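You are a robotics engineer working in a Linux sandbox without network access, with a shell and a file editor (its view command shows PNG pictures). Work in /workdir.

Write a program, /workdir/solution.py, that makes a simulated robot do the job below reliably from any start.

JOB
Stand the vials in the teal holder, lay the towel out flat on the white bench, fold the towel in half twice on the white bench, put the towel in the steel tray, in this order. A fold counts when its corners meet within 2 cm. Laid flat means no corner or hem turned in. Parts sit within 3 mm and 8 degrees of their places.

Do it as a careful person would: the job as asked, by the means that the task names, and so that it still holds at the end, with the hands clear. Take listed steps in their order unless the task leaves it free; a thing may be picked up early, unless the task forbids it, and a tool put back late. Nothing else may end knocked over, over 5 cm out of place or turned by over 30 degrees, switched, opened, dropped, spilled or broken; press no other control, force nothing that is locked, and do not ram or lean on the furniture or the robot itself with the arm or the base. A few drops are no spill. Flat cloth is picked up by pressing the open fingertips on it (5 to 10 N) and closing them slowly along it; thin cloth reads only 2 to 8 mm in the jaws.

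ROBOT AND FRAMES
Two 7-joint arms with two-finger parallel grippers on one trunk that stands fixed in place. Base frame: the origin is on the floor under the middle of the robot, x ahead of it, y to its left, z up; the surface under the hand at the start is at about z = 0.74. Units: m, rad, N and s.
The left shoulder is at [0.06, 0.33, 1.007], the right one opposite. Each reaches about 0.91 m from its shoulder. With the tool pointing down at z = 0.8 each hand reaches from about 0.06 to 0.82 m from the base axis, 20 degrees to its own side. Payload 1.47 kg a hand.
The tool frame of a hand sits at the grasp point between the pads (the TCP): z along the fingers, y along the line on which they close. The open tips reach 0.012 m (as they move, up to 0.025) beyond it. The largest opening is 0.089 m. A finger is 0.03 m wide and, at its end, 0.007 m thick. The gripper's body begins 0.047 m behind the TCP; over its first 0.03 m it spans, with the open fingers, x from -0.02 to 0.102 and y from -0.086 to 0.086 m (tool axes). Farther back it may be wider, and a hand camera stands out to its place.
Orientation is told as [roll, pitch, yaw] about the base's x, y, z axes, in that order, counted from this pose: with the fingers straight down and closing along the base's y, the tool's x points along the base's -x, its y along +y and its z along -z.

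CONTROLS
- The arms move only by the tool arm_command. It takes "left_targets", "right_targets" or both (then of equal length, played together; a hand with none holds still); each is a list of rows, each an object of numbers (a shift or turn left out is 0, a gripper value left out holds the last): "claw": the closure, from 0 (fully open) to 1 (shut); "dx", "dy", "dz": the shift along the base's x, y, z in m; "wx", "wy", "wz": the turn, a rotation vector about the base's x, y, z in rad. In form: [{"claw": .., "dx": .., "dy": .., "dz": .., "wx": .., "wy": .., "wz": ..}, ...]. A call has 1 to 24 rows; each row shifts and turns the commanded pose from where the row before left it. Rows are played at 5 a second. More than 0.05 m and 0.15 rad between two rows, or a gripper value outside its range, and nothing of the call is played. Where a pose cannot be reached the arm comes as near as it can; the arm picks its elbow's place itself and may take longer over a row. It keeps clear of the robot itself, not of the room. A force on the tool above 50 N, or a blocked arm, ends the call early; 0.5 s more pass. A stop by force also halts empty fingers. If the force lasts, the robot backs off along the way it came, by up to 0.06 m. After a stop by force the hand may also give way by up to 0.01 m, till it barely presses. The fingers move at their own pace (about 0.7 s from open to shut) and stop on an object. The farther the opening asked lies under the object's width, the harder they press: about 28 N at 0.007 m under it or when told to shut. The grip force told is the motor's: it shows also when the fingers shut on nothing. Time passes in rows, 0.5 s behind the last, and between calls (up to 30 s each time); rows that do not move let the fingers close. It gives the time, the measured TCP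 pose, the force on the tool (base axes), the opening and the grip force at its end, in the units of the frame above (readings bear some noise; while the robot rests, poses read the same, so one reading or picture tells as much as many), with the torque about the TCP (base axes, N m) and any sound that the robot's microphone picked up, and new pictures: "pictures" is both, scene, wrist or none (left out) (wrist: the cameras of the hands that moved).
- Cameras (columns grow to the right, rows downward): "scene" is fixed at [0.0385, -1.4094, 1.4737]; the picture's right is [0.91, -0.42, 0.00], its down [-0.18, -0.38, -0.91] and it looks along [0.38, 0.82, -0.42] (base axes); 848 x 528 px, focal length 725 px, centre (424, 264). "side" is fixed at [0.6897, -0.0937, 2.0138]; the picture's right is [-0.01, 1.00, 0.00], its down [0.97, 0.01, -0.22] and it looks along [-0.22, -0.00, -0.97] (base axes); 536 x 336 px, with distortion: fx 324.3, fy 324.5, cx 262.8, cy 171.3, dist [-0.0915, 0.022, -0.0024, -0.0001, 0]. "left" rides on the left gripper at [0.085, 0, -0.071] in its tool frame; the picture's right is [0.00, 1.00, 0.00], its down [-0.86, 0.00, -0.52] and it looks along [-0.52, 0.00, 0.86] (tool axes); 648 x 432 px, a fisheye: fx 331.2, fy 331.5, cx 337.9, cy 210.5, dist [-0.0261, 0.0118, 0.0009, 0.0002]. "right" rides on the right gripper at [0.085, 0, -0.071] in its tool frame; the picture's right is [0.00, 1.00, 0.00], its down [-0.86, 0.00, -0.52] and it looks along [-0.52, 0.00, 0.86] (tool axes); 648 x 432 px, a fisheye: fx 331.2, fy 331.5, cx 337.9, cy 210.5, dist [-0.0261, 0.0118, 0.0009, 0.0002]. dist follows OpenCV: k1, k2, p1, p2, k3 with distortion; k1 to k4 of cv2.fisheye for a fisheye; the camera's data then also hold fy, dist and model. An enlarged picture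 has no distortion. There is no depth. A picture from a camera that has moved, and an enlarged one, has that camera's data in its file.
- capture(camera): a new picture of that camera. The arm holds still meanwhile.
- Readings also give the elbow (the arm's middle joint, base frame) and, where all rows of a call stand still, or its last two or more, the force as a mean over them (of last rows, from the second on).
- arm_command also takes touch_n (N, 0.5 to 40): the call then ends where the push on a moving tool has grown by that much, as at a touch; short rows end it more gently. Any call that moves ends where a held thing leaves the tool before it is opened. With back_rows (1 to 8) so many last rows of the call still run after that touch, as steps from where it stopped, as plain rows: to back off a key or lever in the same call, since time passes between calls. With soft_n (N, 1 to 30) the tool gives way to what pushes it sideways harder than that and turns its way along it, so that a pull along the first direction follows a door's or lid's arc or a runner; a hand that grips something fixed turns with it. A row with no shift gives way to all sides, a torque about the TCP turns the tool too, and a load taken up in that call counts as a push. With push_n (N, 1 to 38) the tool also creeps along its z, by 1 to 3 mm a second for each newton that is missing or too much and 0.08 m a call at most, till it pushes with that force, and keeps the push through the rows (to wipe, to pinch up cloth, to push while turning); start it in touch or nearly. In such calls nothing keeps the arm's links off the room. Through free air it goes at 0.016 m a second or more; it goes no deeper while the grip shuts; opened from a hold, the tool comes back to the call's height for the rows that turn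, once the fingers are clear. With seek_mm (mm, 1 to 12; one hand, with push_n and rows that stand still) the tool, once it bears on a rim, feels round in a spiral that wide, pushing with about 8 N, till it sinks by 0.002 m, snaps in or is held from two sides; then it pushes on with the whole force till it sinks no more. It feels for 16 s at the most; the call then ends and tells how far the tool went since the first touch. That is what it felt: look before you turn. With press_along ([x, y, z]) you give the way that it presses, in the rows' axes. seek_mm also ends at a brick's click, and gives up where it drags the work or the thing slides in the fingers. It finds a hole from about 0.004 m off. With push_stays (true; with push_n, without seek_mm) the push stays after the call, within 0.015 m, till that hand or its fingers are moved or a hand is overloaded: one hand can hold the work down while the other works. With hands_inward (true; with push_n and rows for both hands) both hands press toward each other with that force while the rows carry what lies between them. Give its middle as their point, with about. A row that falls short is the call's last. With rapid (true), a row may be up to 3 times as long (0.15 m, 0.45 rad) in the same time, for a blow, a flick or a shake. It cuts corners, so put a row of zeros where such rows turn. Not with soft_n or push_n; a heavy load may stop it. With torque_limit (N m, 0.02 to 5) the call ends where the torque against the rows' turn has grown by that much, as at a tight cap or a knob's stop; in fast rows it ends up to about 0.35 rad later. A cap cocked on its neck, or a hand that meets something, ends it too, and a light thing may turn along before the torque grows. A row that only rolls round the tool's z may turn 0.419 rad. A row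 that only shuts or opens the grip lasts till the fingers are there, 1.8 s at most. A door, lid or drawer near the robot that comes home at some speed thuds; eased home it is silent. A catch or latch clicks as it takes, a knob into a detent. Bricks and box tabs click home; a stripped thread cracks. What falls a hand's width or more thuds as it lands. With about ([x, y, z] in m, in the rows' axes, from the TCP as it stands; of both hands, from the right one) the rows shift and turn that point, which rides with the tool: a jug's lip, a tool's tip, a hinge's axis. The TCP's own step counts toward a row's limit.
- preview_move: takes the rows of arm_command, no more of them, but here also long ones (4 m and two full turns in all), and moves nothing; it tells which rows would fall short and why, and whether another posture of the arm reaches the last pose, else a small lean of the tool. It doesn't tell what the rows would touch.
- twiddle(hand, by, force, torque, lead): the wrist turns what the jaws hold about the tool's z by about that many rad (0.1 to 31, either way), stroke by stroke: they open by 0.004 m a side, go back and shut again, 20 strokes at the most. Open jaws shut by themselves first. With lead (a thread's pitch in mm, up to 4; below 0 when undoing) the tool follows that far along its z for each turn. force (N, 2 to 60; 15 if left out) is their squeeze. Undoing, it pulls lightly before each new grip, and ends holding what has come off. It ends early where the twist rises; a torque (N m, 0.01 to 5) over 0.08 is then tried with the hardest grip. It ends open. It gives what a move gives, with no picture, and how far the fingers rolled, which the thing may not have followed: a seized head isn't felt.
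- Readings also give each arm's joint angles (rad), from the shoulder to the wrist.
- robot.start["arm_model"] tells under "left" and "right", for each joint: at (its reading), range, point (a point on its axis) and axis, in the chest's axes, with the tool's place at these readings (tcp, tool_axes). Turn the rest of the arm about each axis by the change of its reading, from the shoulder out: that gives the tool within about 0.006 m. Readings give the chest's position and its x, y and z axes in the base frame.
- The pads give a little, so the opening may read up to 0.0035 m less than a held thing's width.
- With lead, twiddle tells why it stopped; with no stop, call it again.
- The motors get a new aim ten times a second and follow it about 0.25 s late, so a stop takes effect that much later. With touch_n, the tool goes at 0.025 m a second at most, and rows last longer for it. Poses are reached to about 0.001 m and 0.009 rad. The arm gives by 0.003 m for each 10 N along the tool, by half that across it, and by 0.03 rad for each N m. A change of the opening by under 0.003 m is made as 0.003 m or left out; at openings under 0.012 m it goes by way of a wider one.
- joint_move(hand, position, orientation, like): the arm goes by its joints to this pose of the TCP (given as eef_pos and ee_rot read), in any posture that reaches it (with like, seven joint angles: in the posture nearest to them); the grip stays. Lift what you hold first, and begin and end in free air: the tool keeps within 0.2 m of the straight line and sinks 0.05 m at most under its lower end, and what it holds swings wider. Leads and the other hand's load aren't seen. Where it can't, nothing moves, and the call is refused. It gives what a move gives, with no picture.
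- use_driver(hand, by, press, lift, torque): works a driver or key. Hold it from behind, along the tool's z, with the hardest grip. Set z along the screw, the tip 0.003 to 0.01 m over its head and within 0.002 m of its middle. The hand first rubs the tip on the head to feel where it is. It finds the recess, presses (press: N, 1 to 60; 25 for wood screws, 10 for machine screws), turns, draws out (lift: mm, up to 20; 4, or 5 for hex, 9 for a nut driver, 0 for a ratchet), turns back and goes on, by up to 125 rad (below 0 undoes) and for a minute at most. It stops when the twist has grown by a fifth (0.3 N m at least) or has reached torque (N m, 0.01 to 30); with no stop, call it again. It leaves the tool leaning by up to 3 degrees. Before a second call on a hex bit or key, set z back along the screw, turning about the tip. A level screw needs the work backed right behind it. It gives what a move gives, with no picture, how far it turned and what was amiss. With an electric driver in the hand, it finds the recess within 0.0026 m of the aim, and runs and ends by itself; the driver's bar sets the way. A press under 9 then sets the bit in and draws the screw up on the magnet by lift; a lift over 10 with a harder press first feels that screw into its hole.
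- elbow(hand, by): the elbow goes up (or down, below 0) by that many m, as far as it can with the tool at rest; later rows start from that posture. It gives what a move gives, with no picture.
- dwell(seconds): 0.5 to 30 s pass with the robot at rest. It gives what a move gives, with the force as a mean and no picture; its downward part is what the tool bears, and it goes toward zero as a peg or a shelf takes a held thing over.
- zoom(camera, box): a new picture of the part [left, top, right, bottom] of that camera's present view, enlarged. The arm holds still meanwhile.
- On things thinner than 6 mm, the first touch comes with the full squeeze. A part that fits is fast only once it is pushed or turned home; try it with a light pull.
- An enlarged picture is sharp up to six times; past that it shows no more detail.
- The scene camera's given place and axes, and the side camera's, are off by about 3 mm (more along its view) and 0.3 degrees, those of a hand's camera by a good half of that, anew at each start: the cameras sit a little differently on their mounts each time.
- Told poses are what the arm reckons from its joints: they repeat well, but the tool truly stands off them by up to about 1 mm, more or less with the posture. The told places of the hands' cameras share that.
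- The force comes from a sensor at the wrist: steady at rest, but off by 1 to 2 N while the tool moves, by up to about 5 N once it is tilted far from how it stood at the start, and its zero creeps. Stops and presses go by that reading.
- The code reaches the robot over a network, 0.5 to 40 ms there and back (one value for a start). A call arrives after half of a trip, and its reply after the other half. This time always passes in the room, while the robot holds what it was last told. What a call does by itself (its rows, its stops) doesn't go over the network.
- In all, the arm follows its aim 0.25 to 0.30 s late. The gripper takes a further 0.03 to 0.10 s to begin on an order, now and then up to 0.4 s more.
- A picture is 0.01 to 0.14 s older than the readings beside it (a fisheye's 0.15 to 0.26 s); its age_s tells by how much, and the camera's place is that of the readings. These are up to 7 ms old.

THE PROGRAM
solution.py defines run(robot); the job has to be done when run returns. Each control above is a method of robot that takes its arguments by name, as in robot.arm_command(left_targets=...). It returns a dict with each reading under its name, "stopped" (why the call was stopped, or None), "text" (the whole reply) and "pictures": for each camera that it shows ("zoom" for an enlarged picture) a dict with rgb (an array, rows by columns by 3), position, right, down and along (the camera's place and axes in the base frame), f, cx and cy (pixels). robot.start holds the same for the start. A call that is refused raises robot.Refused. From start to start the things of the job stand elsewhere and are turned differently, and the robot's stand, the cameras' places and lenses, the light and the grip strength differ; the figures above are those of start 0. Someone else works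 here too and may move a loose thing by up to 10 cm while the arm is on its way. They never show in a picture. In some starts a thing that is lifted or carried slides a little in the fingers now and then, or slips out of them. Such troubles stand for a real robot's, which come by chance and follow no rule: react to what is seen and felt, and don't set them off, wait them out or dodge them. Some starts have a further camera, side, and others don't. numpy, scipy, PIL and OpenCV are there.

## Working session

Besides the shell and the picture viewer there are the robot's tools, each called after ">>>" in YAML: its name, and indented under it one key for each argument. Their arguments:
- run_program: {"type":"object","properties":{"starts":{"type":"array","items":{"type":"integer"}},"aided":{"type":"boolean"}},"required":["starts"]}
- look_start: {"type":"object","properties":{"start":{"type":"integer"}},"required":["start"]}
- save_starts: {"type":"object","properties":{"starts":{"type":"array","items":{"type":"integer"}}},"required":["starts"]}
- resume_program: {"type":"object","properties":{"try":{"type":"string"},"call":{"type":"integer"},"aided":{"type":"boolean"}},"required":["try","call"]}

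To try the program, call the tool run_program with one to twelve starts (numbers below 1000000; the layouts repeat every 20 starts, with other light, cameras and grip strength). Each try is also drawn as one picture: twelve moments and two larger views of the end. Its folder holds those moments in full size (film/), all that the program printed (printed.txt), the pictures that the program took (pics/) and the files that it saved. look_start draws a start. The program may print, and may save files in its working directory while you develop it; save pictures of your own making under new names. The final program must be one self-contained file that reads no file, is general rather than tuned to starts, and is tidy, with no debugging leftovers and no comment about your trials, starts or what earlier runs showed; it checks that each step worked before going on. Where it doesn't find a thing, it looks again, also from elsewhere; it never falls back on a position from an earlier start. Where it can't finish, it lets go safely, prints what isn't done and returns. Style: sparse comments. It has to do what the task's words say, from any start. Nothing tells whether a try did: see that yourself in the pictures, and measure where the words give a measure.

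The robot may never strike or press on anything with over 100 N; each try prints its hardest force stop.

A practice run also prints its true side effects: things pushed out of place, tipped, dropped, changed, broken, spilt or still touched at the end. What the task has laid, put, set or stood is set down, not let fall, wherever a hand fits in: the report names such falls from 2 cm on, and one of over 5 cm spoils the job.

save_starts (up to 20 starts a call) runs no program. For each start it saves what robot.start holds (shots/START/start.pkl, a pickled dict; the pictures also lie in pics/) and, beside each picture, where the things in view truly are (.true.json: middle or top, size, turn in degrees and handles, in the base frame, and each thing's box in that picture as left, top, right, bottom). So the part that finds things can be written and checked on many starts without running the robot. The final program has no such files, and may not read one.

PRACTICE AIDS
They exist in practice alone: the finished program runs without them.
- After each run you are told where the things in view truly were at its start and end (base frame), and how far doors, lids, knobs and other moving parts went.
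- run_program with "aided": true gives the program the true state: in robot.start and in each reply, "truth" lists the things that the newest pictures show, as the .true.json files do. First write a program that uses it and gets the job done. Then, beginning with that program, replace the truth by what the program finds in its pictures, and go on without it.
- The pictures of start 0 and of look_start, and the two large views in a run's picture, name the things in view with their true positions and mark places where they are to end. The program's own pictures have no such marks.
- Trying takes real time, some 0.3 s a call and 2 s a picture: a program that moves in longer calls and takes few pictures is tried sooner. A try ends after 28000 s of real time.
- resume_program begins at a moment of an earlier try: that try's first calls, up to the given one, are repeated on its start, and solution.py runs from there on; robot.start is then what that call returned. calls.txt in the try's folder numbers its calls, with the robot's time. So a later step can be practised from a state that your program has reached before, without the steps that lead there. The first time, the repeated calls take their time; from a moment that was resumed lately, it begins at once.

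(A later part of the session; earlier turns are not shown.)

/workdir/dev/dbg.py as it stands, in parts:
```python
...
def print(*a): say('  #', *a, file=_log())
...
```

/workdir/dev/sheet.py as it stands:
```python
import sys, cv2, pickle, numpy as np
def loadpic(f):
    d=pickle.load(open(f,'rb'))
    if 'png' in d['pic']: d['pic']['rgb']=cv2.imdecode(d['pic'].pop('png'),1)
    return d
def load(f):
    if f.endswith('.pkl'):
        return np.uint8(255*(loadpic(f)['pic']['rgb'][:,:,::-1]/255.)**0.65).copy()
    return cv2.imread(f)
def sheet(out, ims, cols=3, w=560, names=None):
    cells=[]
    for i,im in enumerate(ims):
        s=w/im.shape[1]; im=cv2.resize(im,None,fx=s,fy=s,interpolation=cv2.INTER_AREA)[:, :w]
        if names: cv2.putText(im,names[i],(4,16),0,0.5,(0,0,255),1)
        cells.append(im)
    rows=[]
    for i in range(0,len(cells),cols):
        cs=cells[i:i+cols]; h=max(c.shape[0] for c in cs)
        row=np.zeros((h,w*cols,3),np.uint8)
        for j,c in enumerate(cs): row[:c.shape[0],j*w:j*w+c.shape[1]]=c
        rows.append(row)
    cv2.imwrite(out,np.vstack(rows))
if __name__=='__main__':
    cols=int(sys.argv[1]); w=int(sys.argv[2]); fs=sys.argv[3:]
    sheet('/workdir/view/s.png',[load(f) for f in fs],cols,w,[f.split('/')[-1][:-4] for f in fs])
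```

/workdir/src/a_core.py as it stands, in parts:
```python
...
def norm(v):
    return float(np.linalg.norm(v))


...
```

```bash
cd /workdir && sed -n 20,75p runs/080_start508/log.txt | cut -c1-250; sed -n 210,232p runs/080_start508/log.txt | cut -c1-300; sed -n '/== spread/,/== fold_once/p' runs/080_start531/log.txt | grep '#' | cut -c1-260
```

```text
16 arm_command 2s t=26.6 R n3 [0.2823,-0.4597,0.872] r[0.0,-0.0,-1.57] F[-0.3,0.2,0.1] w0.0360 g0 j7 -1.49 
17 arm_command 3s t=30.6 R n17 [0.2578,0.1953,0.8779] r[0.0,-0.0,-1.57] F[0.1,0.0,-0.2] w0.0360 g0 j7 -0.37 
18 capture 2s {'camera': 'right'} [[0.473,0.168,0.741],[0.423,0.067,0.75],[0.546,0.221,0.741],[0.496,0.336,0.741]] open 0.24 top 0.813
  # cap [0.2598 0.1946] [-0.  0.]
19 arm_command 1s t=32.0 R n4 [0.2604,0.1941,0.811] r[-0.0,0.0,-1.57] F[-0.3,-0.1,0.2] w0.0360 g0 j7 -0.38 
20 arm_command 1s t=33.2 R n1 [0.2604,0.1951,0.8108] r[-0.0,0.0,-1.57] F[-0.3,-0.1,0.0] w0.0144 g27 j7 -0.38 
21 arm_command 2s t=34.5 R n4 [0.26,0.1941,0.8593] r[-0.0,0.0,-1.57] F[-0.5,0.0,-0.2] w0.0144 g27 j7 -0.37 
22 arm_command 2s t=37.0 R n20 [0.2702,-0.1232,0.8593] r[-0.0,0.01,-1.57] F[0.0,0.5,0.1] w0.0000 g21 j7 -0.71  !! stopped in row 10 (right hand): the held thing left the tool; the commanded pose is now the measured one
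23 arm_command 1s t=38.1 R n1 [0.2702,-0.1233,0.8593] r[-0.0,0.01,-1.57] F[-0.3,0.4,0.0] w0.0360 g0 j7 -0.71 
24 arm_command 1s t=39.3 R n3 [0.2698,-0.1237,0.9191] r[-0.0,0.01,-1.57] F[-0.4,0.0,0.2] w0.0360 g0 j7 -0.71 
25 arm_command 2s t=42.5 L n13 [0.3,0.2201,1.1404] r[0.01,0.15,0.0] F[-0.1,0.0,-0.1] w0.0164 g0 j7 -2.90 R n13 [0.3,-0.2205,1.1402] r[0.0,0.15,0.0] F[-0.5,0.0,-0.3] w0.0160 g0 j7 -2.28 
26 capture 2s {'camera': 'left'} [[0.473,0.168,0.741],[0.423,0.067,0.75],[0.546,0.221,0.741],[0.496,0.336,0.741]] open 0.24 top 0.813
27 capture 1s {'camera': 'right'} [[0.473,0.168,0.741],[0.423,0.067,0.75],[0.546,0.221,0.741],[0.496,0.336,0.741]] open 0.24 top 0.813
  # stock [array([0.2589, 0.2391]), array([ 0.2637, -0.0587])] [array([ 0.2805, -0.376 ]), array([ 0.281, -0.421])] 1
28 arm_command 3s t=46.0 L n11 [0.38,0.6206,1.14] r[0.0,0.15,1.03] F[-0.7,0.0,0.2] w0.0164 g0 j7 -2.87 
29 arm_command 2s t=47.9 R n7 [0.3445,-0.0595,0.9155] r[-0.01,0.0,0.33] F[0.2,-0.2,0.2] w0.0259 g0 j7 -2.50 
30 arm_command 4s t=51.3 R n14 [0.3434,-0.0594,0.9152] r[0.0,0.0,1.57] F[-0.4,-0.4,0.0] w0.0259 g0 j7 2.39 
31 arm_command 1s t=52.2 R n2 [0.3436,-0.0593,0.9153] r[0.0,0.0,1.57] F[-0.3,-0.3,-0.2] w0.0259 g0 j7 2.38 
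32 capture 1s {'camera': 'right'} [[0.473,0.168,0.741],[0.423,0.067,0.75],[0.546,0.221,0.741],[0.496,0.336,0.741]] open 0.24 top 0.813
33 arm_command 1s t=53.7 R n4 [0.2234,-0.0598,0.9156] r[-0.0,0.0,1.57] F[0.0,-0.3,-0.1] w0.0259 g0 j7 2.64 
34 capture 2s {'camera': 'right'} [[0.473,0.168,0.741],[0.423,0.067,0.75],[0.546,0.221,0.741],[0.496,0.336,0.741]] open 0.24 top 0.813
  # fallen None
35 arm_command 1s t=54.7 L n2 [0.3802,0.6203,1.1401] r[0.0,0.15,1.03] F[-0.1,-0.1,0.0] w0.0164 g0 j7 -2.87 
36 arm_command 4s t=60.1 R n24 [0.2638,-0.0592,0.875] r[-0.0,-0.0,-1.56] F[-0.1,0.0,-0.1] w0.0360 g0 j7 -0.30 
37 arm_command 1s t=60.8 R n1 [0.2635,-0.0592,0.875] r[-0.0,-0.0,-1.57] F[-0.2,-0.2,0.1] w0.0360 g0 j7 -0.30 
38 capture 1s {'camera': 'right'} [[0.473,0.168,0.741],[0.423,0.067,0.75],[0.546,0.221,0.741],[0.496,0.336,0.741]] open 0.24 top 0.813
  # cap [ 0.2665 -0.0508] [-0.  0.]
39 arm_command 2s t=62.2 R n4 [0.2659,-0.051,0.8062] r[0.0,0.0,-1.57] F[-0.5,-0.1,0.0] w0.0360 g0 j7 -0.42 
40 arm_command 1s t=63.4 R n1 [0.2658,-0.0507,0.8063] r[0.0,0.0,-1.57] F[-0.6,0.4,0.2] w0.0144 g27 j7 -0.42 
41 arm_command 2s t=65.0 R n5 [0.2664,-0.0508,0.8584] r[0.0,0.0,-1.57] F[-0.5,-0.3,-0.3] w0.0144 g27 j7 -0.33 
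42 arm_command 4s t=68.1 R n13 [0.2798,-0.4407,0.8571] r[0.0,0.0,-1.57] F[-0.5,0.1,-0.2] w0.0140 g27 j7 -1.19 
43 capture 2s {'camera': 'right'} [[0.473,0.168,0.741],[0.423,0.067,0.75],[0.546,0.221,0.741],[0.496,0.336,0.741]] open 0.24 top 0.813
  # hole [ 0.282 -0.414]
44 arm_command 2s t=69.8 R n4 [0.2827,-0.4137,0.8467] r[-0.0,0.0,-1.57] F[-0.2,-0.4,0.1] w0.0140 g27 j7 -1.11 
45 arm_command 4s t=73.0 R n13 [0.2823,-0.4136,0.8115] r[0.01,-0.01,-1.56] F[-0.1,-0.1,0.4] w0.0140 g27 j7 -1.09 {'touch_n': 5.0}
  # short [0.0003 0.0001 0.0012]
46 arm_command 1s t=74.1 R n1 [0.2823,-0.4136,0.8115] r[0.01,-0.01,-1.56] F[-0.2,-0.2,0.2] w0.0360 g0 j7 -1.09 
47 arm_command 1s t=75.3 R n3 [0.2816,-0.4138,0.8716] r[0.01,-0.01,-1.57] F[-0.2,-0.2,-0.3] w0.0360 g0 j7 -1.13 
48 arm_command 4s t=79.4 R n17 [0.2593,0.2393,0.8769] r[0.0,-0.0,-1.56] F[-0.3,-0.3,-0.1] w0.0360 g0 j7 -0.59 
49 capture 2s {'camera': 'right'} [[0.473,0.168,0.741],[0.423,0.067,0.75],[0.546,0.221,0.741],[0.496,0.336,0.741]] open 0.24 top 0.813
  # cap [0.2614 0.2388] [-0.  0.]
50 arm_command 1s t=80.8 R n4 [0.2619,0.2387,0.8111] r[0.0,0.0,-1.57] F[-0.1,0.0,0.0] w0.0360 g0 j7 -0.62 
51 arm_command 1s t=82.2 R n1 [0.2619,0.2387,0.8111] r[0.0,-0.0,-1.57] F[0.0,0.2,0.1] w0.0144 g27 j7 -0.62 
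52 arm_command 1s t=83.5 R n4 [0.2618,0.2388,0.8594] r[0.0,-0.0,-1.57] F[-0.2,0.2,-0.4] w0.0144 g26 j7 -0.59 
53 arm_command 5s t=88.1 R n20 [0.2801,-0.396,0.8595] r[0.0,0.0,-1.57] F[0.0,0.0,0.2] w0.0144 g26 j7 -1.09 
54 capture 2s {'camera': 'right'} [[0.473,0.168,0.741],[0.423,0.067,0.75],[0.546,0.221,0.741],[0.496,0.336,0.741]] open 0.24 top 0.813
  # hole [ 0.2815 -0.369 ]
55 arm_command 2s t=89.7 R n4 [0.282,-0.3683,0.847] r[0.0,0.0,-1.58] F[-0.7,-0.3,0.4] w0.0144 g27 j7 -0.99 
56 arm_command 5s t=92.7 R n12 [0.282,-0.3698,0.8124] r[0.0,0.0,-1.57] F[0.9,0.0,-0.1] w0.0144 g27 j7 -0.98 {'touch_n': 5.0}
  # short [ 0.0005 -0.0006  0.0013]
57 arm_command 1s t=93.7 R n1 [0.2818,-0.3698,0.8122] r[0.0,0.0,-1.57] F[-0.5,0.1,-0.5] w0.0360 g0 j7 -0.98 
58 arm_command 2s t=94.8 R n3 [0.281,-0.3694,0.8727] r[0.0,0.0,-1.57] F[-0.1,-0.4,-0.3] w0.0360 g0 j7 -1.01 
59 arm_command 3s t=98.0 L n13 [0.2999,0.2208,1.1396] r[0.0,0.15,-0.0] F[0.1,0.3,0.2] w0.0164 g0 j7 -2.91 R n13 [0.299,-0.2208,1.1402] r[-0.0,0.15,0.01] F[-0.3,-0.1,-0.1] w0.0160 g0 j7 -2.04 
60 capture 2s {'camera': 'left'} [[0.473,0.168,0.741],[0.423,0.067,0.75],[0.546,0.221,0.741],[0.496,0.336,0.741]] open 0.24 top 0.813
61 capture 2s {'camera': 'right'} [[0.473,0.168,0.741],[0.423,0.067,0.75],[0.546,0.221,0.741],[0.496,0.336,0.741]] open 0.24 top 0.813
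  # stock [] [] 3
  #   TRUE n153 open 0.26 top 0.755 [[0.663, 0.112, 0.747], [0.659, 0.112, 0.75], [0.658, 0.104, 0.741], [0.661, 0.105, 0.742]] d [3, 5, 9, 11, 11, 12]
154 zoom 1s {'camera': 'scene','box': [385,179,534,303]} [[0.663,0.112,0.747],[0.659,0.112,0.75],[0.658,0.104,0.741],[0.661,0.105,0.742]] open 0.26 top 0.755
  #   peek lying 154 [0.016, 0.0173]
  #   TRUE n154 open 0.26 top 0.755 [[0.663, 0.112, 0.747], [0.659, 0.112, 0.75], [0.658, 0.104, 0.741], [0.661, 0.105, 0.742]] d [3, 5, 9, 11, 11, 12]
  # == stow
155 arm_command 2s t=277.1 R n9 [0.4967,-0.0674,0.8481] r[-0.1,-0.0,1.69] F[-0.2,0.2,0.0] w0.0400 g0 j7 2.04 
156 capture 1s {'camera': 'right'} [[0.663,0.112,0.747],[0.659,0.112,0.75],[0.658,0.104,0.741],[0.661,0.105,0.742]] open 0.26 top 0.755
  # take right [ 0.4992 -0.0817] [ 0.5012 -0.082 ] -4.6 [0.0895 0.0099]
157 arm_command 3s t=278.7 R n5 [0.4982,-0.0662,0.7657] r[-0.09,0.01,1.68] F[-0.3,0.0,0.9] w0.0400 g0 j7 2.03 
158 arm_command 2s t=279.5 R n1 [0.4985,-0.0662,0.7655] r[-0.09,0.0,1.68] F[-1.7,-1.5,5.8] w0.0403 g1 j7 2.02 
159 arm_command 3s t=280.6 R n3 [0.5055,-0.0643,0.7655] r[-0.08,0.0,1.68] F[-4.5,-0.6,7.0] w0.0409 g2 j7 2.01 
160 arm_command 4s t=281.6 R n1 [0.5072,-0.0643,0.7661] r[-0.09,0.0,1.68] F[-2.2,-0.2,7.0] w0.0252 g1 j7 2.01 
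161 arm_command 5s t=282.6 R n1 [0.5089,-0.0644,0.7663] r[-0.09,-0.01,1.68] F[0.3,0.3,6.2] w0.0128 g1 j7 2.01 
162 arm_command 39s t=288.1 R n1 [0.5078,-0.0643,0.7664] r[-0.09,0.0,1.67] F[-1.1,-0.2,6.9] w0.0059 g13 j7 2.02 
163 arm_command 10s t=289.1 R n4 [0.504,-0.0668,0.7692] r[-0.08,0.0,1.68] F[0.1,-0.2,0.6] w0.0043 g27 j7 2.01  !! stopped in row 3 (right hand): the force on the tool passed its limit at 50 N (the readings are from after the stop); the commanded pose is now the measured one
  # widths [0.0043]
164 arm_command 13s t=290.7 R n5 [0.5104,-0.0666,0.8078] r[-0.25,-0.2,1.7] F[-0.1,-0.2,-0.6] w0.0043 g27 j7 1.77 
165 zoom 1s {'camera': 'scene','box': [387,200,495,280]} [[0.654,0.108,0.747],[0.65,0.108,0.75],[0.65,0.1,0.741],[0.652,0.101,0.742]] open 0.24 top 0.805
  #   peek raised 165 [0.016, 0.0043]
  #   TRUE n165 open 0.24 top 0.805 [[0.654, 0.108, 0.747], [0.65, 0.108, 0.75], [0.65, 0.1, 0.741], [0.652, 0.101, 0.742]] d [2, 5, 9, 11, 11, 12]
166 capture 2s {'camera': 'left'} [[0.654,0.108,0.747],[0.65,0.108,0.75],[0.65,0.1,0.741],[0.652,0.101,0.742]] open 0.24 top 0.805
  # pack corner [0.4793 0.0979] [0.4723 0.0885]
167 joint_move 27s t=294.0 L n0 [0.5623,0.1305,0.8577] r[0.8,-0.0,-1.96] F[-0.2,0.2,-0.2] w0.0160 g0 j7 1.49 R n0 [0.5106,-0.0667,0.8077] r[-0.25,-0.2,1.7] F[-0.7,0.2,-0.5] w0.0043 g27 j7 1.77 {'hand': 'left','position': [0.5621831307297731,0.13102177130707568,0.8579946786060025],'orientation': [0.8
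  # == spread
  # corners [([0.642, 0.387], 1.29), ([0.579, 0.125], 1.46), ([0.635, 0.139], 1.89), ([0.753, 0.243], 1.93), ([0.545, 0.191], 2.18), ([0.666, 0.169], 2.23)]
  # spot [ 0.55  -0.042] pair {'left': array([0.642 , 0.3872]), 'right': array([0.5791, 0.1251])} False
  # NOTE diag
  # take left [0.642  0.3872] [0.6438 0.3894] 4.81 [0. 0.]
  # take right [0.5791 0.1251] [0.564  0.1192] -2.13 [0.0533 0.0846]
  # widths [0.0029, 0.002]
  # apart 0.39171520623769274 [ 0.1 -0.6  0. ] [-0.1  0.  -0.4] 0.0029 0.002
  # cloth share 0.518 whole 1 ragged 0.015 sides [0.205 0.318 0.082 0.302] missing [0.002 0.006 0.011 0.012] quad [[0.577, 0.147], [0.442, -0.007], [0.699, -0.195], [0.723, -0.117]]
  #   TRUE n70 open 0.52 top 0.777 [[0.45, -0.009, 0.742], [0.675, -0.2, 0.741], [0.534, -0.021, 0.741], [0.676, 0.248, 0.746]] d [85, 228, 295, 304, 342, 448]
  # corners [([0.68, -0.195], 1.56), ([0.449, -0.008], 1.69), ([0.674, 0.247], 1.73), ([0.709, 0.214], 2.22), ([0.705, -0.169], 2.32)]
  # spot [ 0.546 -0.034] pair {'left': array([0.674 , 0.2472]), 'right': array([ 0.4488, -0.0083])} True
  # NOTE hem
  # take left [0.674  0.2472] [0.6755 0.2512] 3.99 [ 0.015  -0.0132]
  # take right [ 0.4488 -0.0083] [ 0.4466 -0.0077] -2.29 [ 0.015  -0.0132]
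  # widths [0.0029, 0.0029]
  # apart 0.33155149149011576 [ 0.  -2.2 -0.1] [-0.2  1.7 -0.5] 0.0029 0.0029
  # cloth share 0.939 whole 1 ragged 0.005 sides [0.338 0.351 0.344 0.357] missing [0.001 0.005 0.    0.01 ] quad [[0.385, -0.205], [0.723, -0.205], [0.704, 0.145], [0.36, 0.15]]
  #   TRUE n91 open 0.96 top 0.756 [[0.375, -0.209, 0.741], [0.713, -0.21, 0.741], [0.714, 0.143, 0.741], [0.373, 0.143, 0.741]] d [338, 341, 352, 353, 489, 490]
  # == fold_once
```

```bash
cd /workdir && ls runs/080_start531/*.pkl | tail -20 | tr '\n' ' '; d=runs/080_start531; python3 dev/sheet.py 3 560 $d/p090* $d/p091* $d/p092* $d/p095* $d/p096* $d/p111* $d/p121*
```

```text
runs/080_start531/p048_left.pkl runs/080_start531/p049_right.pkl runs/080_start531/p052_left.pkl runs/080_start531/p053_right.pkl runs/080_start531/p069_left.pkl runs/080_start531/p070_right.pkl runs/080_start531/p073_left.pkl runs/080_start531/p074_right.pkl runs/080_start531/p090_left.pkl runs/080_start531/p091_right.pkl runs/080_start531/p092_zoom.pkl runs/080_start531/p095_left.pkl runs/080_start531/p096_right.pkl runs/080_start531/p111_left.pkl runs/080_start531/p121_zoom.pkl runs/080_start531/p129_zoom.pkl runs/080_start531/p137_zoom.pkl runs/080_start531/p153_left.pkl runs/080_start531/p154_right.pkl runs/080_start531/p155_zoom.pkl 
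```

View /workdir/view/s.png

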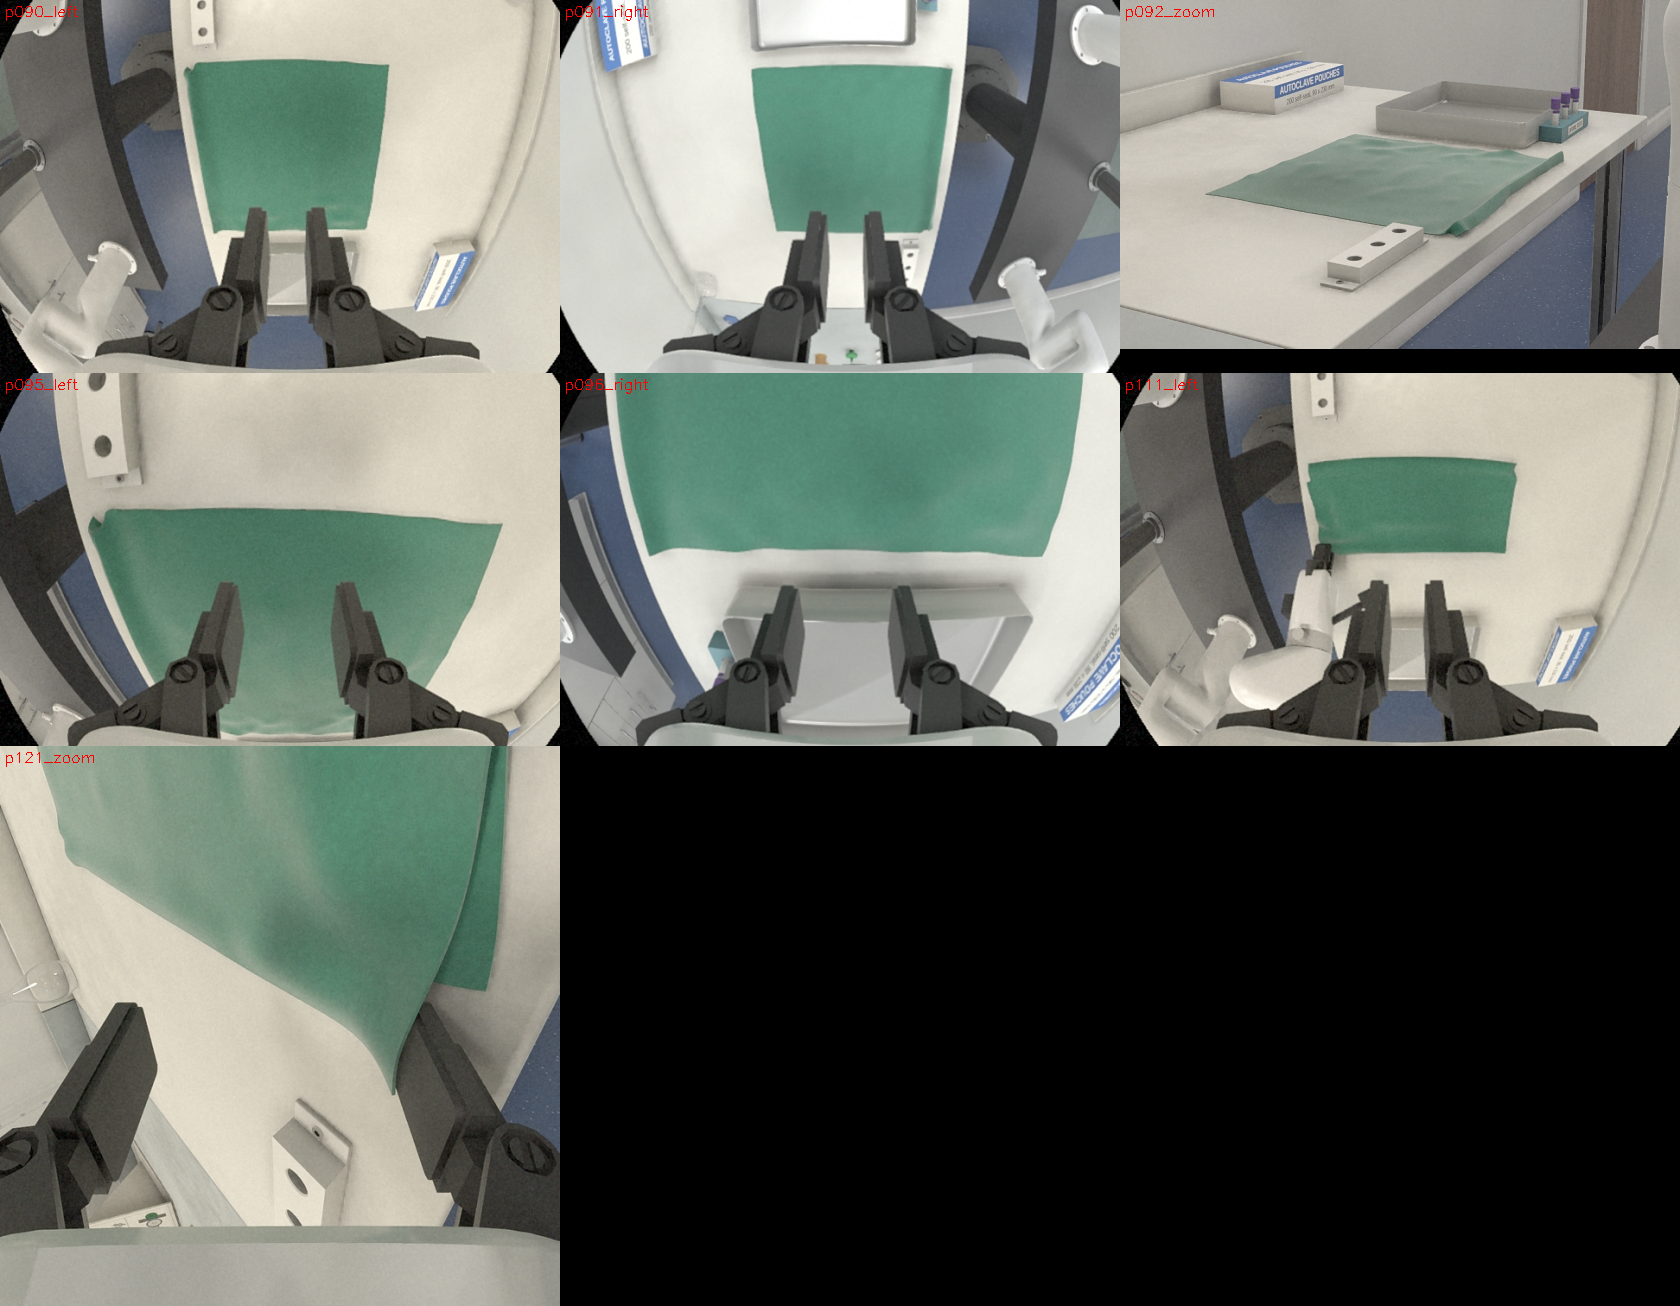

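```bash
cd /workdir && cat > dev/flat.py <<'E'
import sys, re
for d in sys.argv[1:]:
    L = open(d + '/log.txt').read()
    if '== spread' not in L: continue
    sp = L.split('== spread')[1].split('== fold_once')[0]
    out = []
    for m in re.finditer(r'NOTE (\w+).*?cloth share (\S+) whole \d ragged (\S+) sides \[(.*?)\] missing \[(.*?)\].*?open (\S+) top (\S+) .*? d (\[.*?\])', sp, re.S):
        if float(m[2]) > .85:
            s = [round(float(x) * 1000) for x in m[4].split()]; mi = max(float(x) for x in m[5].split())
            out.append('%s sh%s r%d s%s m%d top%d d%s' % (m[1][0], m[2][1:], float(m[3]) * 1000, s, mi * 1000, (float(m[7]) - .74) * 1000, eval(m[8])[:2]))
    f = L.split('== fold_once')[1].split('== fold_again')[0] if '== fold_once' in L else ''
    D = re.findall(r' d (\[.*?\])', f)
    mid = re.findall(r'middle (\[.*?\])', f)
    print(d[5:8], d[-3:], ' | '.join(out).replace(', ', ','), [[None if x is None else round(x * 1000) for x in eval(m)] for m in mid], '=>', eval(D[-1])[:2] if D else None)
E
python3 dev/flat.py runs/069* runs/070* runs/080*
```

```text
069 444 h sh.946 r2 s[357,341,355,340] m4 top16 d[335,339] [[-9, -2], [-3, -8]] => [2, 6]
069 449 h sh.958 r4 s[347,352,347,356] m8 top12 d[346,353] [[-17, 2], [-11, 5]] => [7, 9]
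069 450 h sh.948 r3 s[358,339,360,338] m5 top16 d[339,342] [[-19, -2], [-5, -10]] => [6, 13]
069 451 h sh.943 r2 s[354,338,358,341] m6 top15 d[337,341] [[-10, -3], [-6, -9]] => [3, 5]
069 452 h sh.978 r3 s[360,352,356,350] m8 top11 d[343,354] [[-10, 2], [1, -6]] => [7, 17]
069 453 h sh.939 r4 s[355,340,353,341] m10 top16 d[338,345] [[-13, -1], [-1, -8]] => [5, 6]
069 454 h sh.944 r6 s[351,355,350,339] m12 top13 d[340,344] [[-15, -3], [8, -15]] => [4, 5]
069 455  [] => None
069 456 h sh.940 r2 s[355,338,352,344] m5 top16 d[335,344] [[-10, 1], [1, -14]] => [5, 7]
069 457 h sh.959 r4 s[353,350,355,345] m6 top12 d[346,347] [[-16, -3], [-2, -6]] => [3, 5]
069 458 h sh.954 r2 s[346,348,352,355] m8 top11 d[339,345] [[-9, 1], [-1, -5]] => [4, 7]
069 459 h sh.944 r3 s[357,340,351,343] m10 top16 d[336,344] [[-10, 3], [-1, -6]] => [5, 7]
070 460 h sh.933 r7 s[349,351,351,337] m7 top14 d[340,344] | h sh.948 r3 s[345,354,347,351] m6 top10 d[349,350] [[-11, -8], [-16, -3]] => [1, 2]
070 461 h sh.951 r4 s[359,337,354,346] m6 top16 d[335,337] [[-4, -2], [-4, -9]] => [8, 21]
070 462 h sh.971 r3 s[357,347,357,351] m6 top10 d[340,352] [[-6, -3], [-3, -10]] => [6, 8]
070 464 h sh.941 r3 s[345,351,348,346] m7 top20 d[341,347] [[-10, -5], [-5, -1]] => [5, 16]
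070 465 h sh.965 r2 s[347,350,356,354] m5 top11 d[345,353] [[6, -3], [-2, -8]] => [4, 8]
070 466 h sh.956 r4 s[359,341,357,343] m7 top16 d[342,345] [[-3, -3], [-8, -7]] => [5, 6]
070 471 h sh.948 r3 s[358,339,355,341] m3 top16 d[338,349] [[-3, -4], [-3, -9]] => [4, 8]
070 475 h sh.952 r7 s[347,348,353,351] m5 top13 d[346,346] [[-6, 1], [-3, -9]] => [4, 5]
070 484  [] => None
070 491 h sh.960 r3 s[355,346,354,350] m8 top21 d[344,345] [[None, -6], [-1, -12]] => [3, 24]
070 495 h sh.941 r2 s[355,343,353,339] m3 top15 d[339,345] [[-8, -6], [-2, -6]] => [2, 6]
080 500 h sh.964 r6 s[358,352,354,344] m9 top16 d[340,341] [[-10, -3], [-5, -1]] => [5, 6]
080 501 h sh.933 r4 s[351,341,352,338] m5 top15 d[342,345] | h sh.958 r4 s[354,346,355,350] m7 top15 d[339,347] [[-10, -7], [-2, -10]] => [3, 5]
080 502 h sh.951 r4 s[344,354,352,351] m13 top14 d[333,341] | h sh.959 r4 s[356,338,357,354] m7 top16 d[333,348] [[0, 1], [-6, -10]] => [4, 10]
080 504 h sh.961 r3 s[356,348,352,350] m11 top13 d[340,345] [[-7, -3], [-3, -7]] => [3, 10]
080 506 h sh.939 r5 s[353,342,352,342] m9 top15 d[340,349] [[-8, -4], [-5, -7]] => [2, 5]
080 508 h sh.941 r14 s[362,351,337,339] m12 top26 d[326,344] [[-8, -9], [-6, -6]] => [4, 5]
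080 511 h sh.941 r4 s[357,336,353,343] m12 top16 d[340,345] [[-8, -1], [-2, -16]] => [2, 12]
080 515 h sh.930 r3 s[355,338,354,333] m4 top15 d[335,339] | h sh.959 r3 s[356,352,355,341] m6 top13 d[344,349] [[-11, -8], [-13, -4]] => [3, 4]
080 519 h sh.943 r5 s[356,336,353,345] m4 top15 d[337,342] [[-6, -4], [-3, -15]] => [4, 8]
080 524 h sh.937 r10 s[348,343,363,335] m7 top16 d[317,345] [[-20, -4], [-1, -10]] => [5, 5]
080 531 h sh.939 r5 s[338,351,344,357] m10 top16 d[338,341] [[-8, -3], [-11, -2]] => [11, 36]
080 539 h sh.965 r2 s[357,351,357,345] m7 top11 d[343,349] [[-3, -3], [-2, -6]] => [6, 9]
```

```bash
cd /workdir && grep -H 'passed its limit' runs/0[4-8]*/log.txt | cut -c1-330
```

```text
runs/080_start508/log.txt:163 arm_command 10s t=289.1 R n4 [0.504,-0.0668,0.7692] r[-0.08,0.0,1.68] F[0.1,-0.2,0.6] w0.0043 g27 j7 2.01  !! stopped in row 3 (right hand): the force on the tool passed its limit at 50 N (the readings are from after the stop); the commanded pose is now the measured one
```

View /workdir/runs/080_start531/film.png

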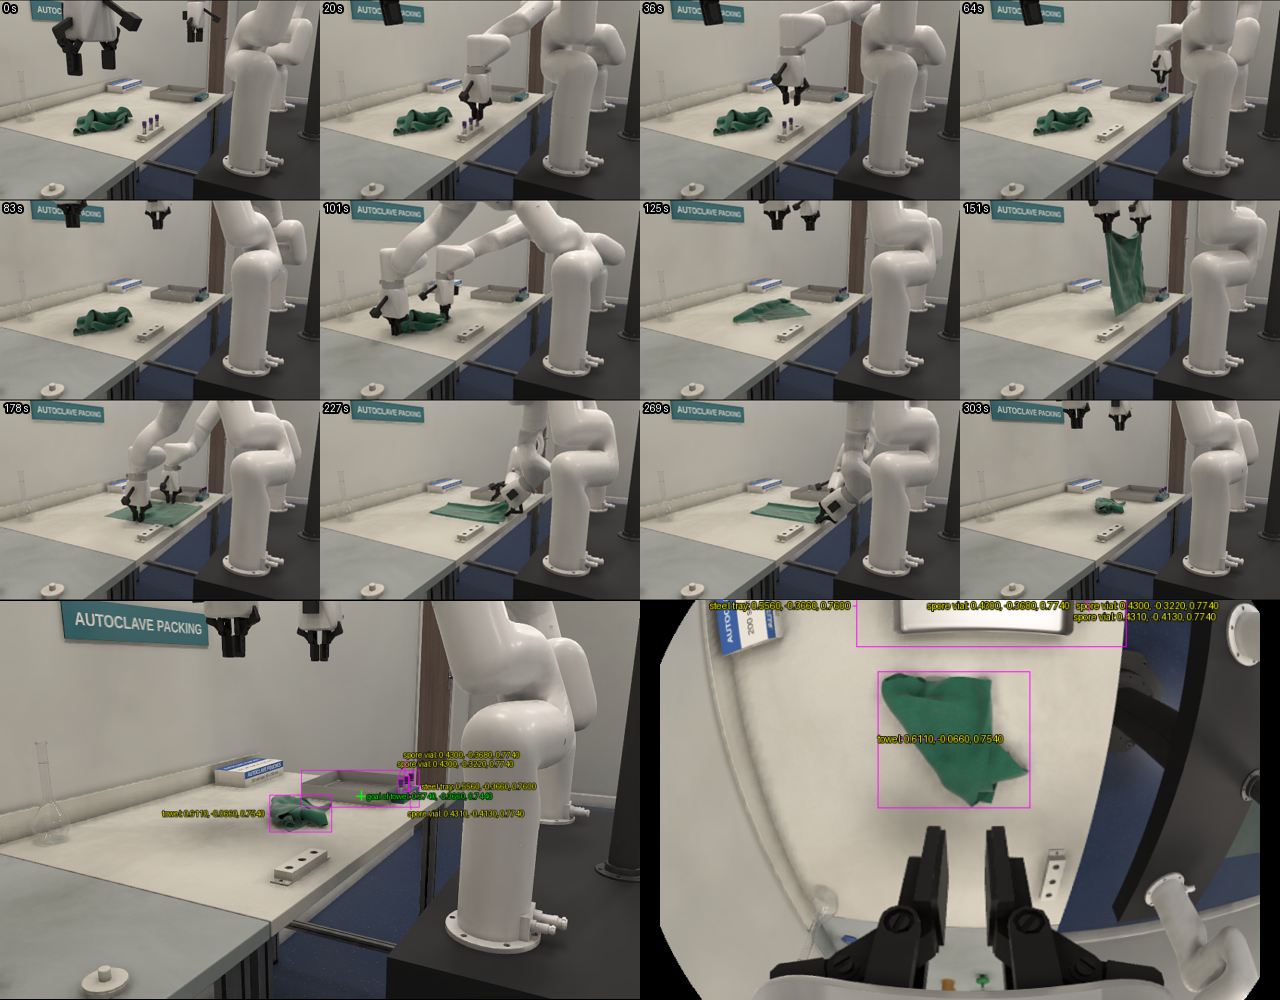

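```bash
cd /workdir; cat dev/lib.py; cat > dev/ridge.py <<'E'
import sys, re, numpy as np
for d in sys.argv[1:]:
    L = open(d + '/log.txt').read()
    if '== fold_once' not in L: continue
    sp = L.split('== fold_once')[0]
    quad = np.array(eval(re.findall(r'quad (\[\[.*?\]\])', sp)[-1])); tr = np.array(eval(re.findall(r'TRUE .*? (\[\[.*?\]\])', sp)[-1]))[:, :2]
    f = L.split('== fold_once')[1].split('== fold_again')[0]
    D = re.findall(r' d (\[.*?\])', f)
    mid = [eval(m) for m in re.findall(r'middle (\[.*?\])', f)]
    pts = [np.array([float(x) for x in m.split()]) for m in re.findall(r'take \w+ \[.*?\] \[(.*?)\]', f)]
    c = tr.mean(0); out = ''
    for h, s, p, m in zip('LR', (1, -1), pts, mid):
        far = tr[np.argmax(tr @ [1, s])]; near = tr[np.argmax(tr @ [-1, s])]; q = quad[np.argmax(quad @ [1, s])]
        mf, mn = (m[1], m[0]) if s == 1 else m
        out += ' | %s true far %4.0f near %4.0f close far %4.0f near %4.0f  qerr %3.0f %3.0f' % (h, (np.linalg.norm(far - p) - .179) * 1e3, (np.linalg.norm(near - p) - .179) * 1e3, (mf or np.nan) * 1e3, (mn or np.nan) * 1e3, *(q - far) * 1e3)
    print(d[5:8], d[-3:], sp.count('NOTE hem'), out, '=>', eval(D[-1])[:2])
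E
python3 dev/ridge.py runs/069* runs/070* runs/080*
```

```text
import sys, glob, pickle
sys.path.insert(0, '/workdir/dev')
from sheet import loadpic, sheet
for _f in sorted(glob.glob('/workdir/src/*.py')):
    exec(compile(open(_f).read(), _f, 'exec'))
def lv(f):
    d = loadpic(f); v = View(d['pic']); v.rgb = d['pic']['rgb']; v.truth = d.get('truth'); return v
def maskim(v):
    im = v.rgb[:, :, ::-1].copy() // 2
    for m, c in ((v.grey, (160, 160, 160)), (~v.clear, (0, 0, 90)), (v.green, (0, 255, 0)), (v.teal, (255, 255, 0)), (v.purple, (255, 0, 255))):
        im[m] = c
    return im
069 444 1  | L true far    1 near  -20 close far   -2 near   -9  qerr  -2   2 | R true far   -4 near  -19 close far   -3 near   -8  qerr   4   1 => [2, 6]
069 449 1  | L true far    5 near  -17 close far    2 near  -17  qerr  -6   2 | R true far   -5 near   -0 close far  -11 near    5  qerr   4   1 => [7, 9]
069 450 1  | L true far    7 near  -23 close far   -2 near  -19  qerr  -8   2 | R true far   -5 near  -14 close far   -5 near  -10  qerr   4  -1 => [6, 13]
069 451 1  | L true far   -4 near  -17 close far   -3 near  -10  qerr   3   0 | R true far   -8 near   -9 close far   -6 near   -9  qerr   7  -3 => [3, 5]
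069 452 1  | L true far    7 near  -11 close far    2 near  -10  qerr  -7   0 | R true far   -6 near   -9 close far    1 near   -6  qerr   5   0 => [7, 17]
069 453 1  | L true far    4 near  -17 close far   -1 near  -13  qerr  -5  -1 | R true far   -7 near  -13 close far   -1 near   -8  qerr   6  -9 => [5, 6]
069 454 1  | L true far   -3 near  -11 close far   -3 near  -15  qerr   2  -2 | R true far    1 near  -12 close far    8 near  -15  qerr  -1   2 => [4, 5]
069 456 1  | L true far    5 near  -19 close far    1 near  -10  qerr  -6   2 | R true far   -5 near  -18 close far    1 near  -14  qerr   4   4 => [5, 7]
069 457 1  | L true far    4 near  -15 close far   -3 near  -16  qerr  -4   1 | R true far   -7 near   -5 close far   -2 near   -6  qerr   6   0 => [3, 5]
069 458 1  | L true far    3 near  -11 close far    1 near   -9  qerr  -4   1 | R true far   -9 near   -4 close far   -1 near   -5  qerr   8  -1 => [4, 7]
069 459 1  | L true far    3 near  -17 close far    3 near  -10  qerr  -3  -1 | R true far   -7 near  -15 close far   -1 near   -6  qerr   6   2 => [5, 7]
070 460 2  | L true far   -2 near   -7 close far   -8 near  -11  qerr  -5   1 | R true far   -6 near   -1 close far  -16 near   -3  qerr  -2  -2 => [1, 2]
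070 461 1  | L true far   -1 near  -22 close far   -2 near   -4  qerr  -4   4 | R true far   -5 near  -15 close far   -4 near   -9  qerr   6   5 => [8, 21]
070 462 1  | L true far   -3 near   -2 close far   -3 near   -6  qerr   0   2 | R true far   -6 near  -12 close far   -3 near  -10  qerr   4   0 => [6, 8]
070 464 1  | L true far   -0 near   -9 close far   -5 near  -10  qerr  -4  -1 | R true far   -8 near  -10 close far   -5 near   -1  qerr   9   5 => [5, 16]
070 465 1  | L true far   -1 near    0 close far   -3 near    6  qerr  -1   1 | R true far   -6 near   -7 close far   -2 near   -8  qerr   4   7 => [4, 8]
070 466 1  | L true far   -2 near  -14 close far   -3 near   -3  qerr  -3   3 | R true far   -6 near   -7 close far   -8 near   -7  qerr   8  -3 => [5, 6]
070 471 1  | L true far   -5 near  -15 close far   -4 near   -3  qerr   1   2 | R true far   -5 near   -4 close far   -3 near   -9  qerr   2   4 => [4, 8]
070 475 1  | L true far   -5 near   -7 close far    1 near   -6  qerr   4  -2 | R true far    1 near  -13 close far   -3 near   -9  qerr  -2   0 => [4, 5]
070 491 1  | L true far    1 near  -16 close far   -6 near  nan  qerr  -2  -1 | R true far   -2 near  -11 close far   -1 near  -12  qerr   1   1 => [3, 24]
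070 495 1  | L true far   -4 near   -9 close far   -6 near   -8  qerr   0  -1 | R true far   -3 near  -16 close far   -2 near   -6  qerr   1   1 => [2, 6]
080 500 1  | L true far    0 near  -17 close far   -3 near  -10  qerr  -5   1 | R true far   -8 near  -10 close far   -5 near   -1  qerr   9   1 => [5, 6]
080 501 2  | L true far   -3 near   -8 close far   -7 near  -10  qerr  -2  -1 | R true far  -10 near   -9 close far   -2 near  -10  qerr   7  -1 => [3, 5]
080 502 2  | L true far    1 near   -9 close far    1 near  nan  qerr  -2   0 | R true far  -17 near   -8 close far   -6 near  -10  qerr  11   0 => [4, 10]
080 504 1  | L true far   -1 near  -12 close far   -3 near   -7  qerr  -3   3 | R true far   -7 near  -11 close far   -3 near   -7  qerr   7   5 => [3, 10]
080 506 1  | L true far    3 near  -12 close far   -4 near   -8  qerr -10   1 | R true far   -6 near  -12 close far   -5 near   -7  qerr   9   0 => [2, 5]
080 508 1  | L true far  -17 near  -15 close far   -9 near   -8  qerr  18 -18 | R true far   -3 near   -7 close far   -6 near   -6  qerr   0  -2 => [4, 5]
080 511 1  | L true far    3 near  -15 close far   -1 near   -8  qerr  -5   0 | R true far   -3 near  -15 close far   -2 near  -16  qerr   2   1 => [2, 12]
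080 515 3  | L true far   -6 near   -8 close far   -8 near  -11  qerr  -6   1 | R true far   -7 near   -2 close far  -13 near   -4  qerr   7   1 => [3, 4]
080 519 1  | L true far   -2 near  -19 close far   -4 near   -6  qerr  -1   1 | R true far   -4 near  -12 close far   -3 near  -15  qerr   1   3 => [4, 8]
080 524 2  | L true far   -0 near  -40 close far   -4 near  -20  qerr  -2   8 | R true far   -3 near  -10 close far   -1 near  -10  qerr   3  -1 => [5, 5]
080 531 1  | L true far    2 near  -19 close far   -3 near   -8  qerr -10   2 | R true far   -8 near  -12 close far  -11 near   -2  qerr  10   5 => [11, 36]
080 539 1  | L true far   -0 near   -9 close far   -3 near   -3  qerr  -4   1 | R true far   -5 near   -4 close far   -2 near   -6  qerr   6   0 => [6, 9]
```

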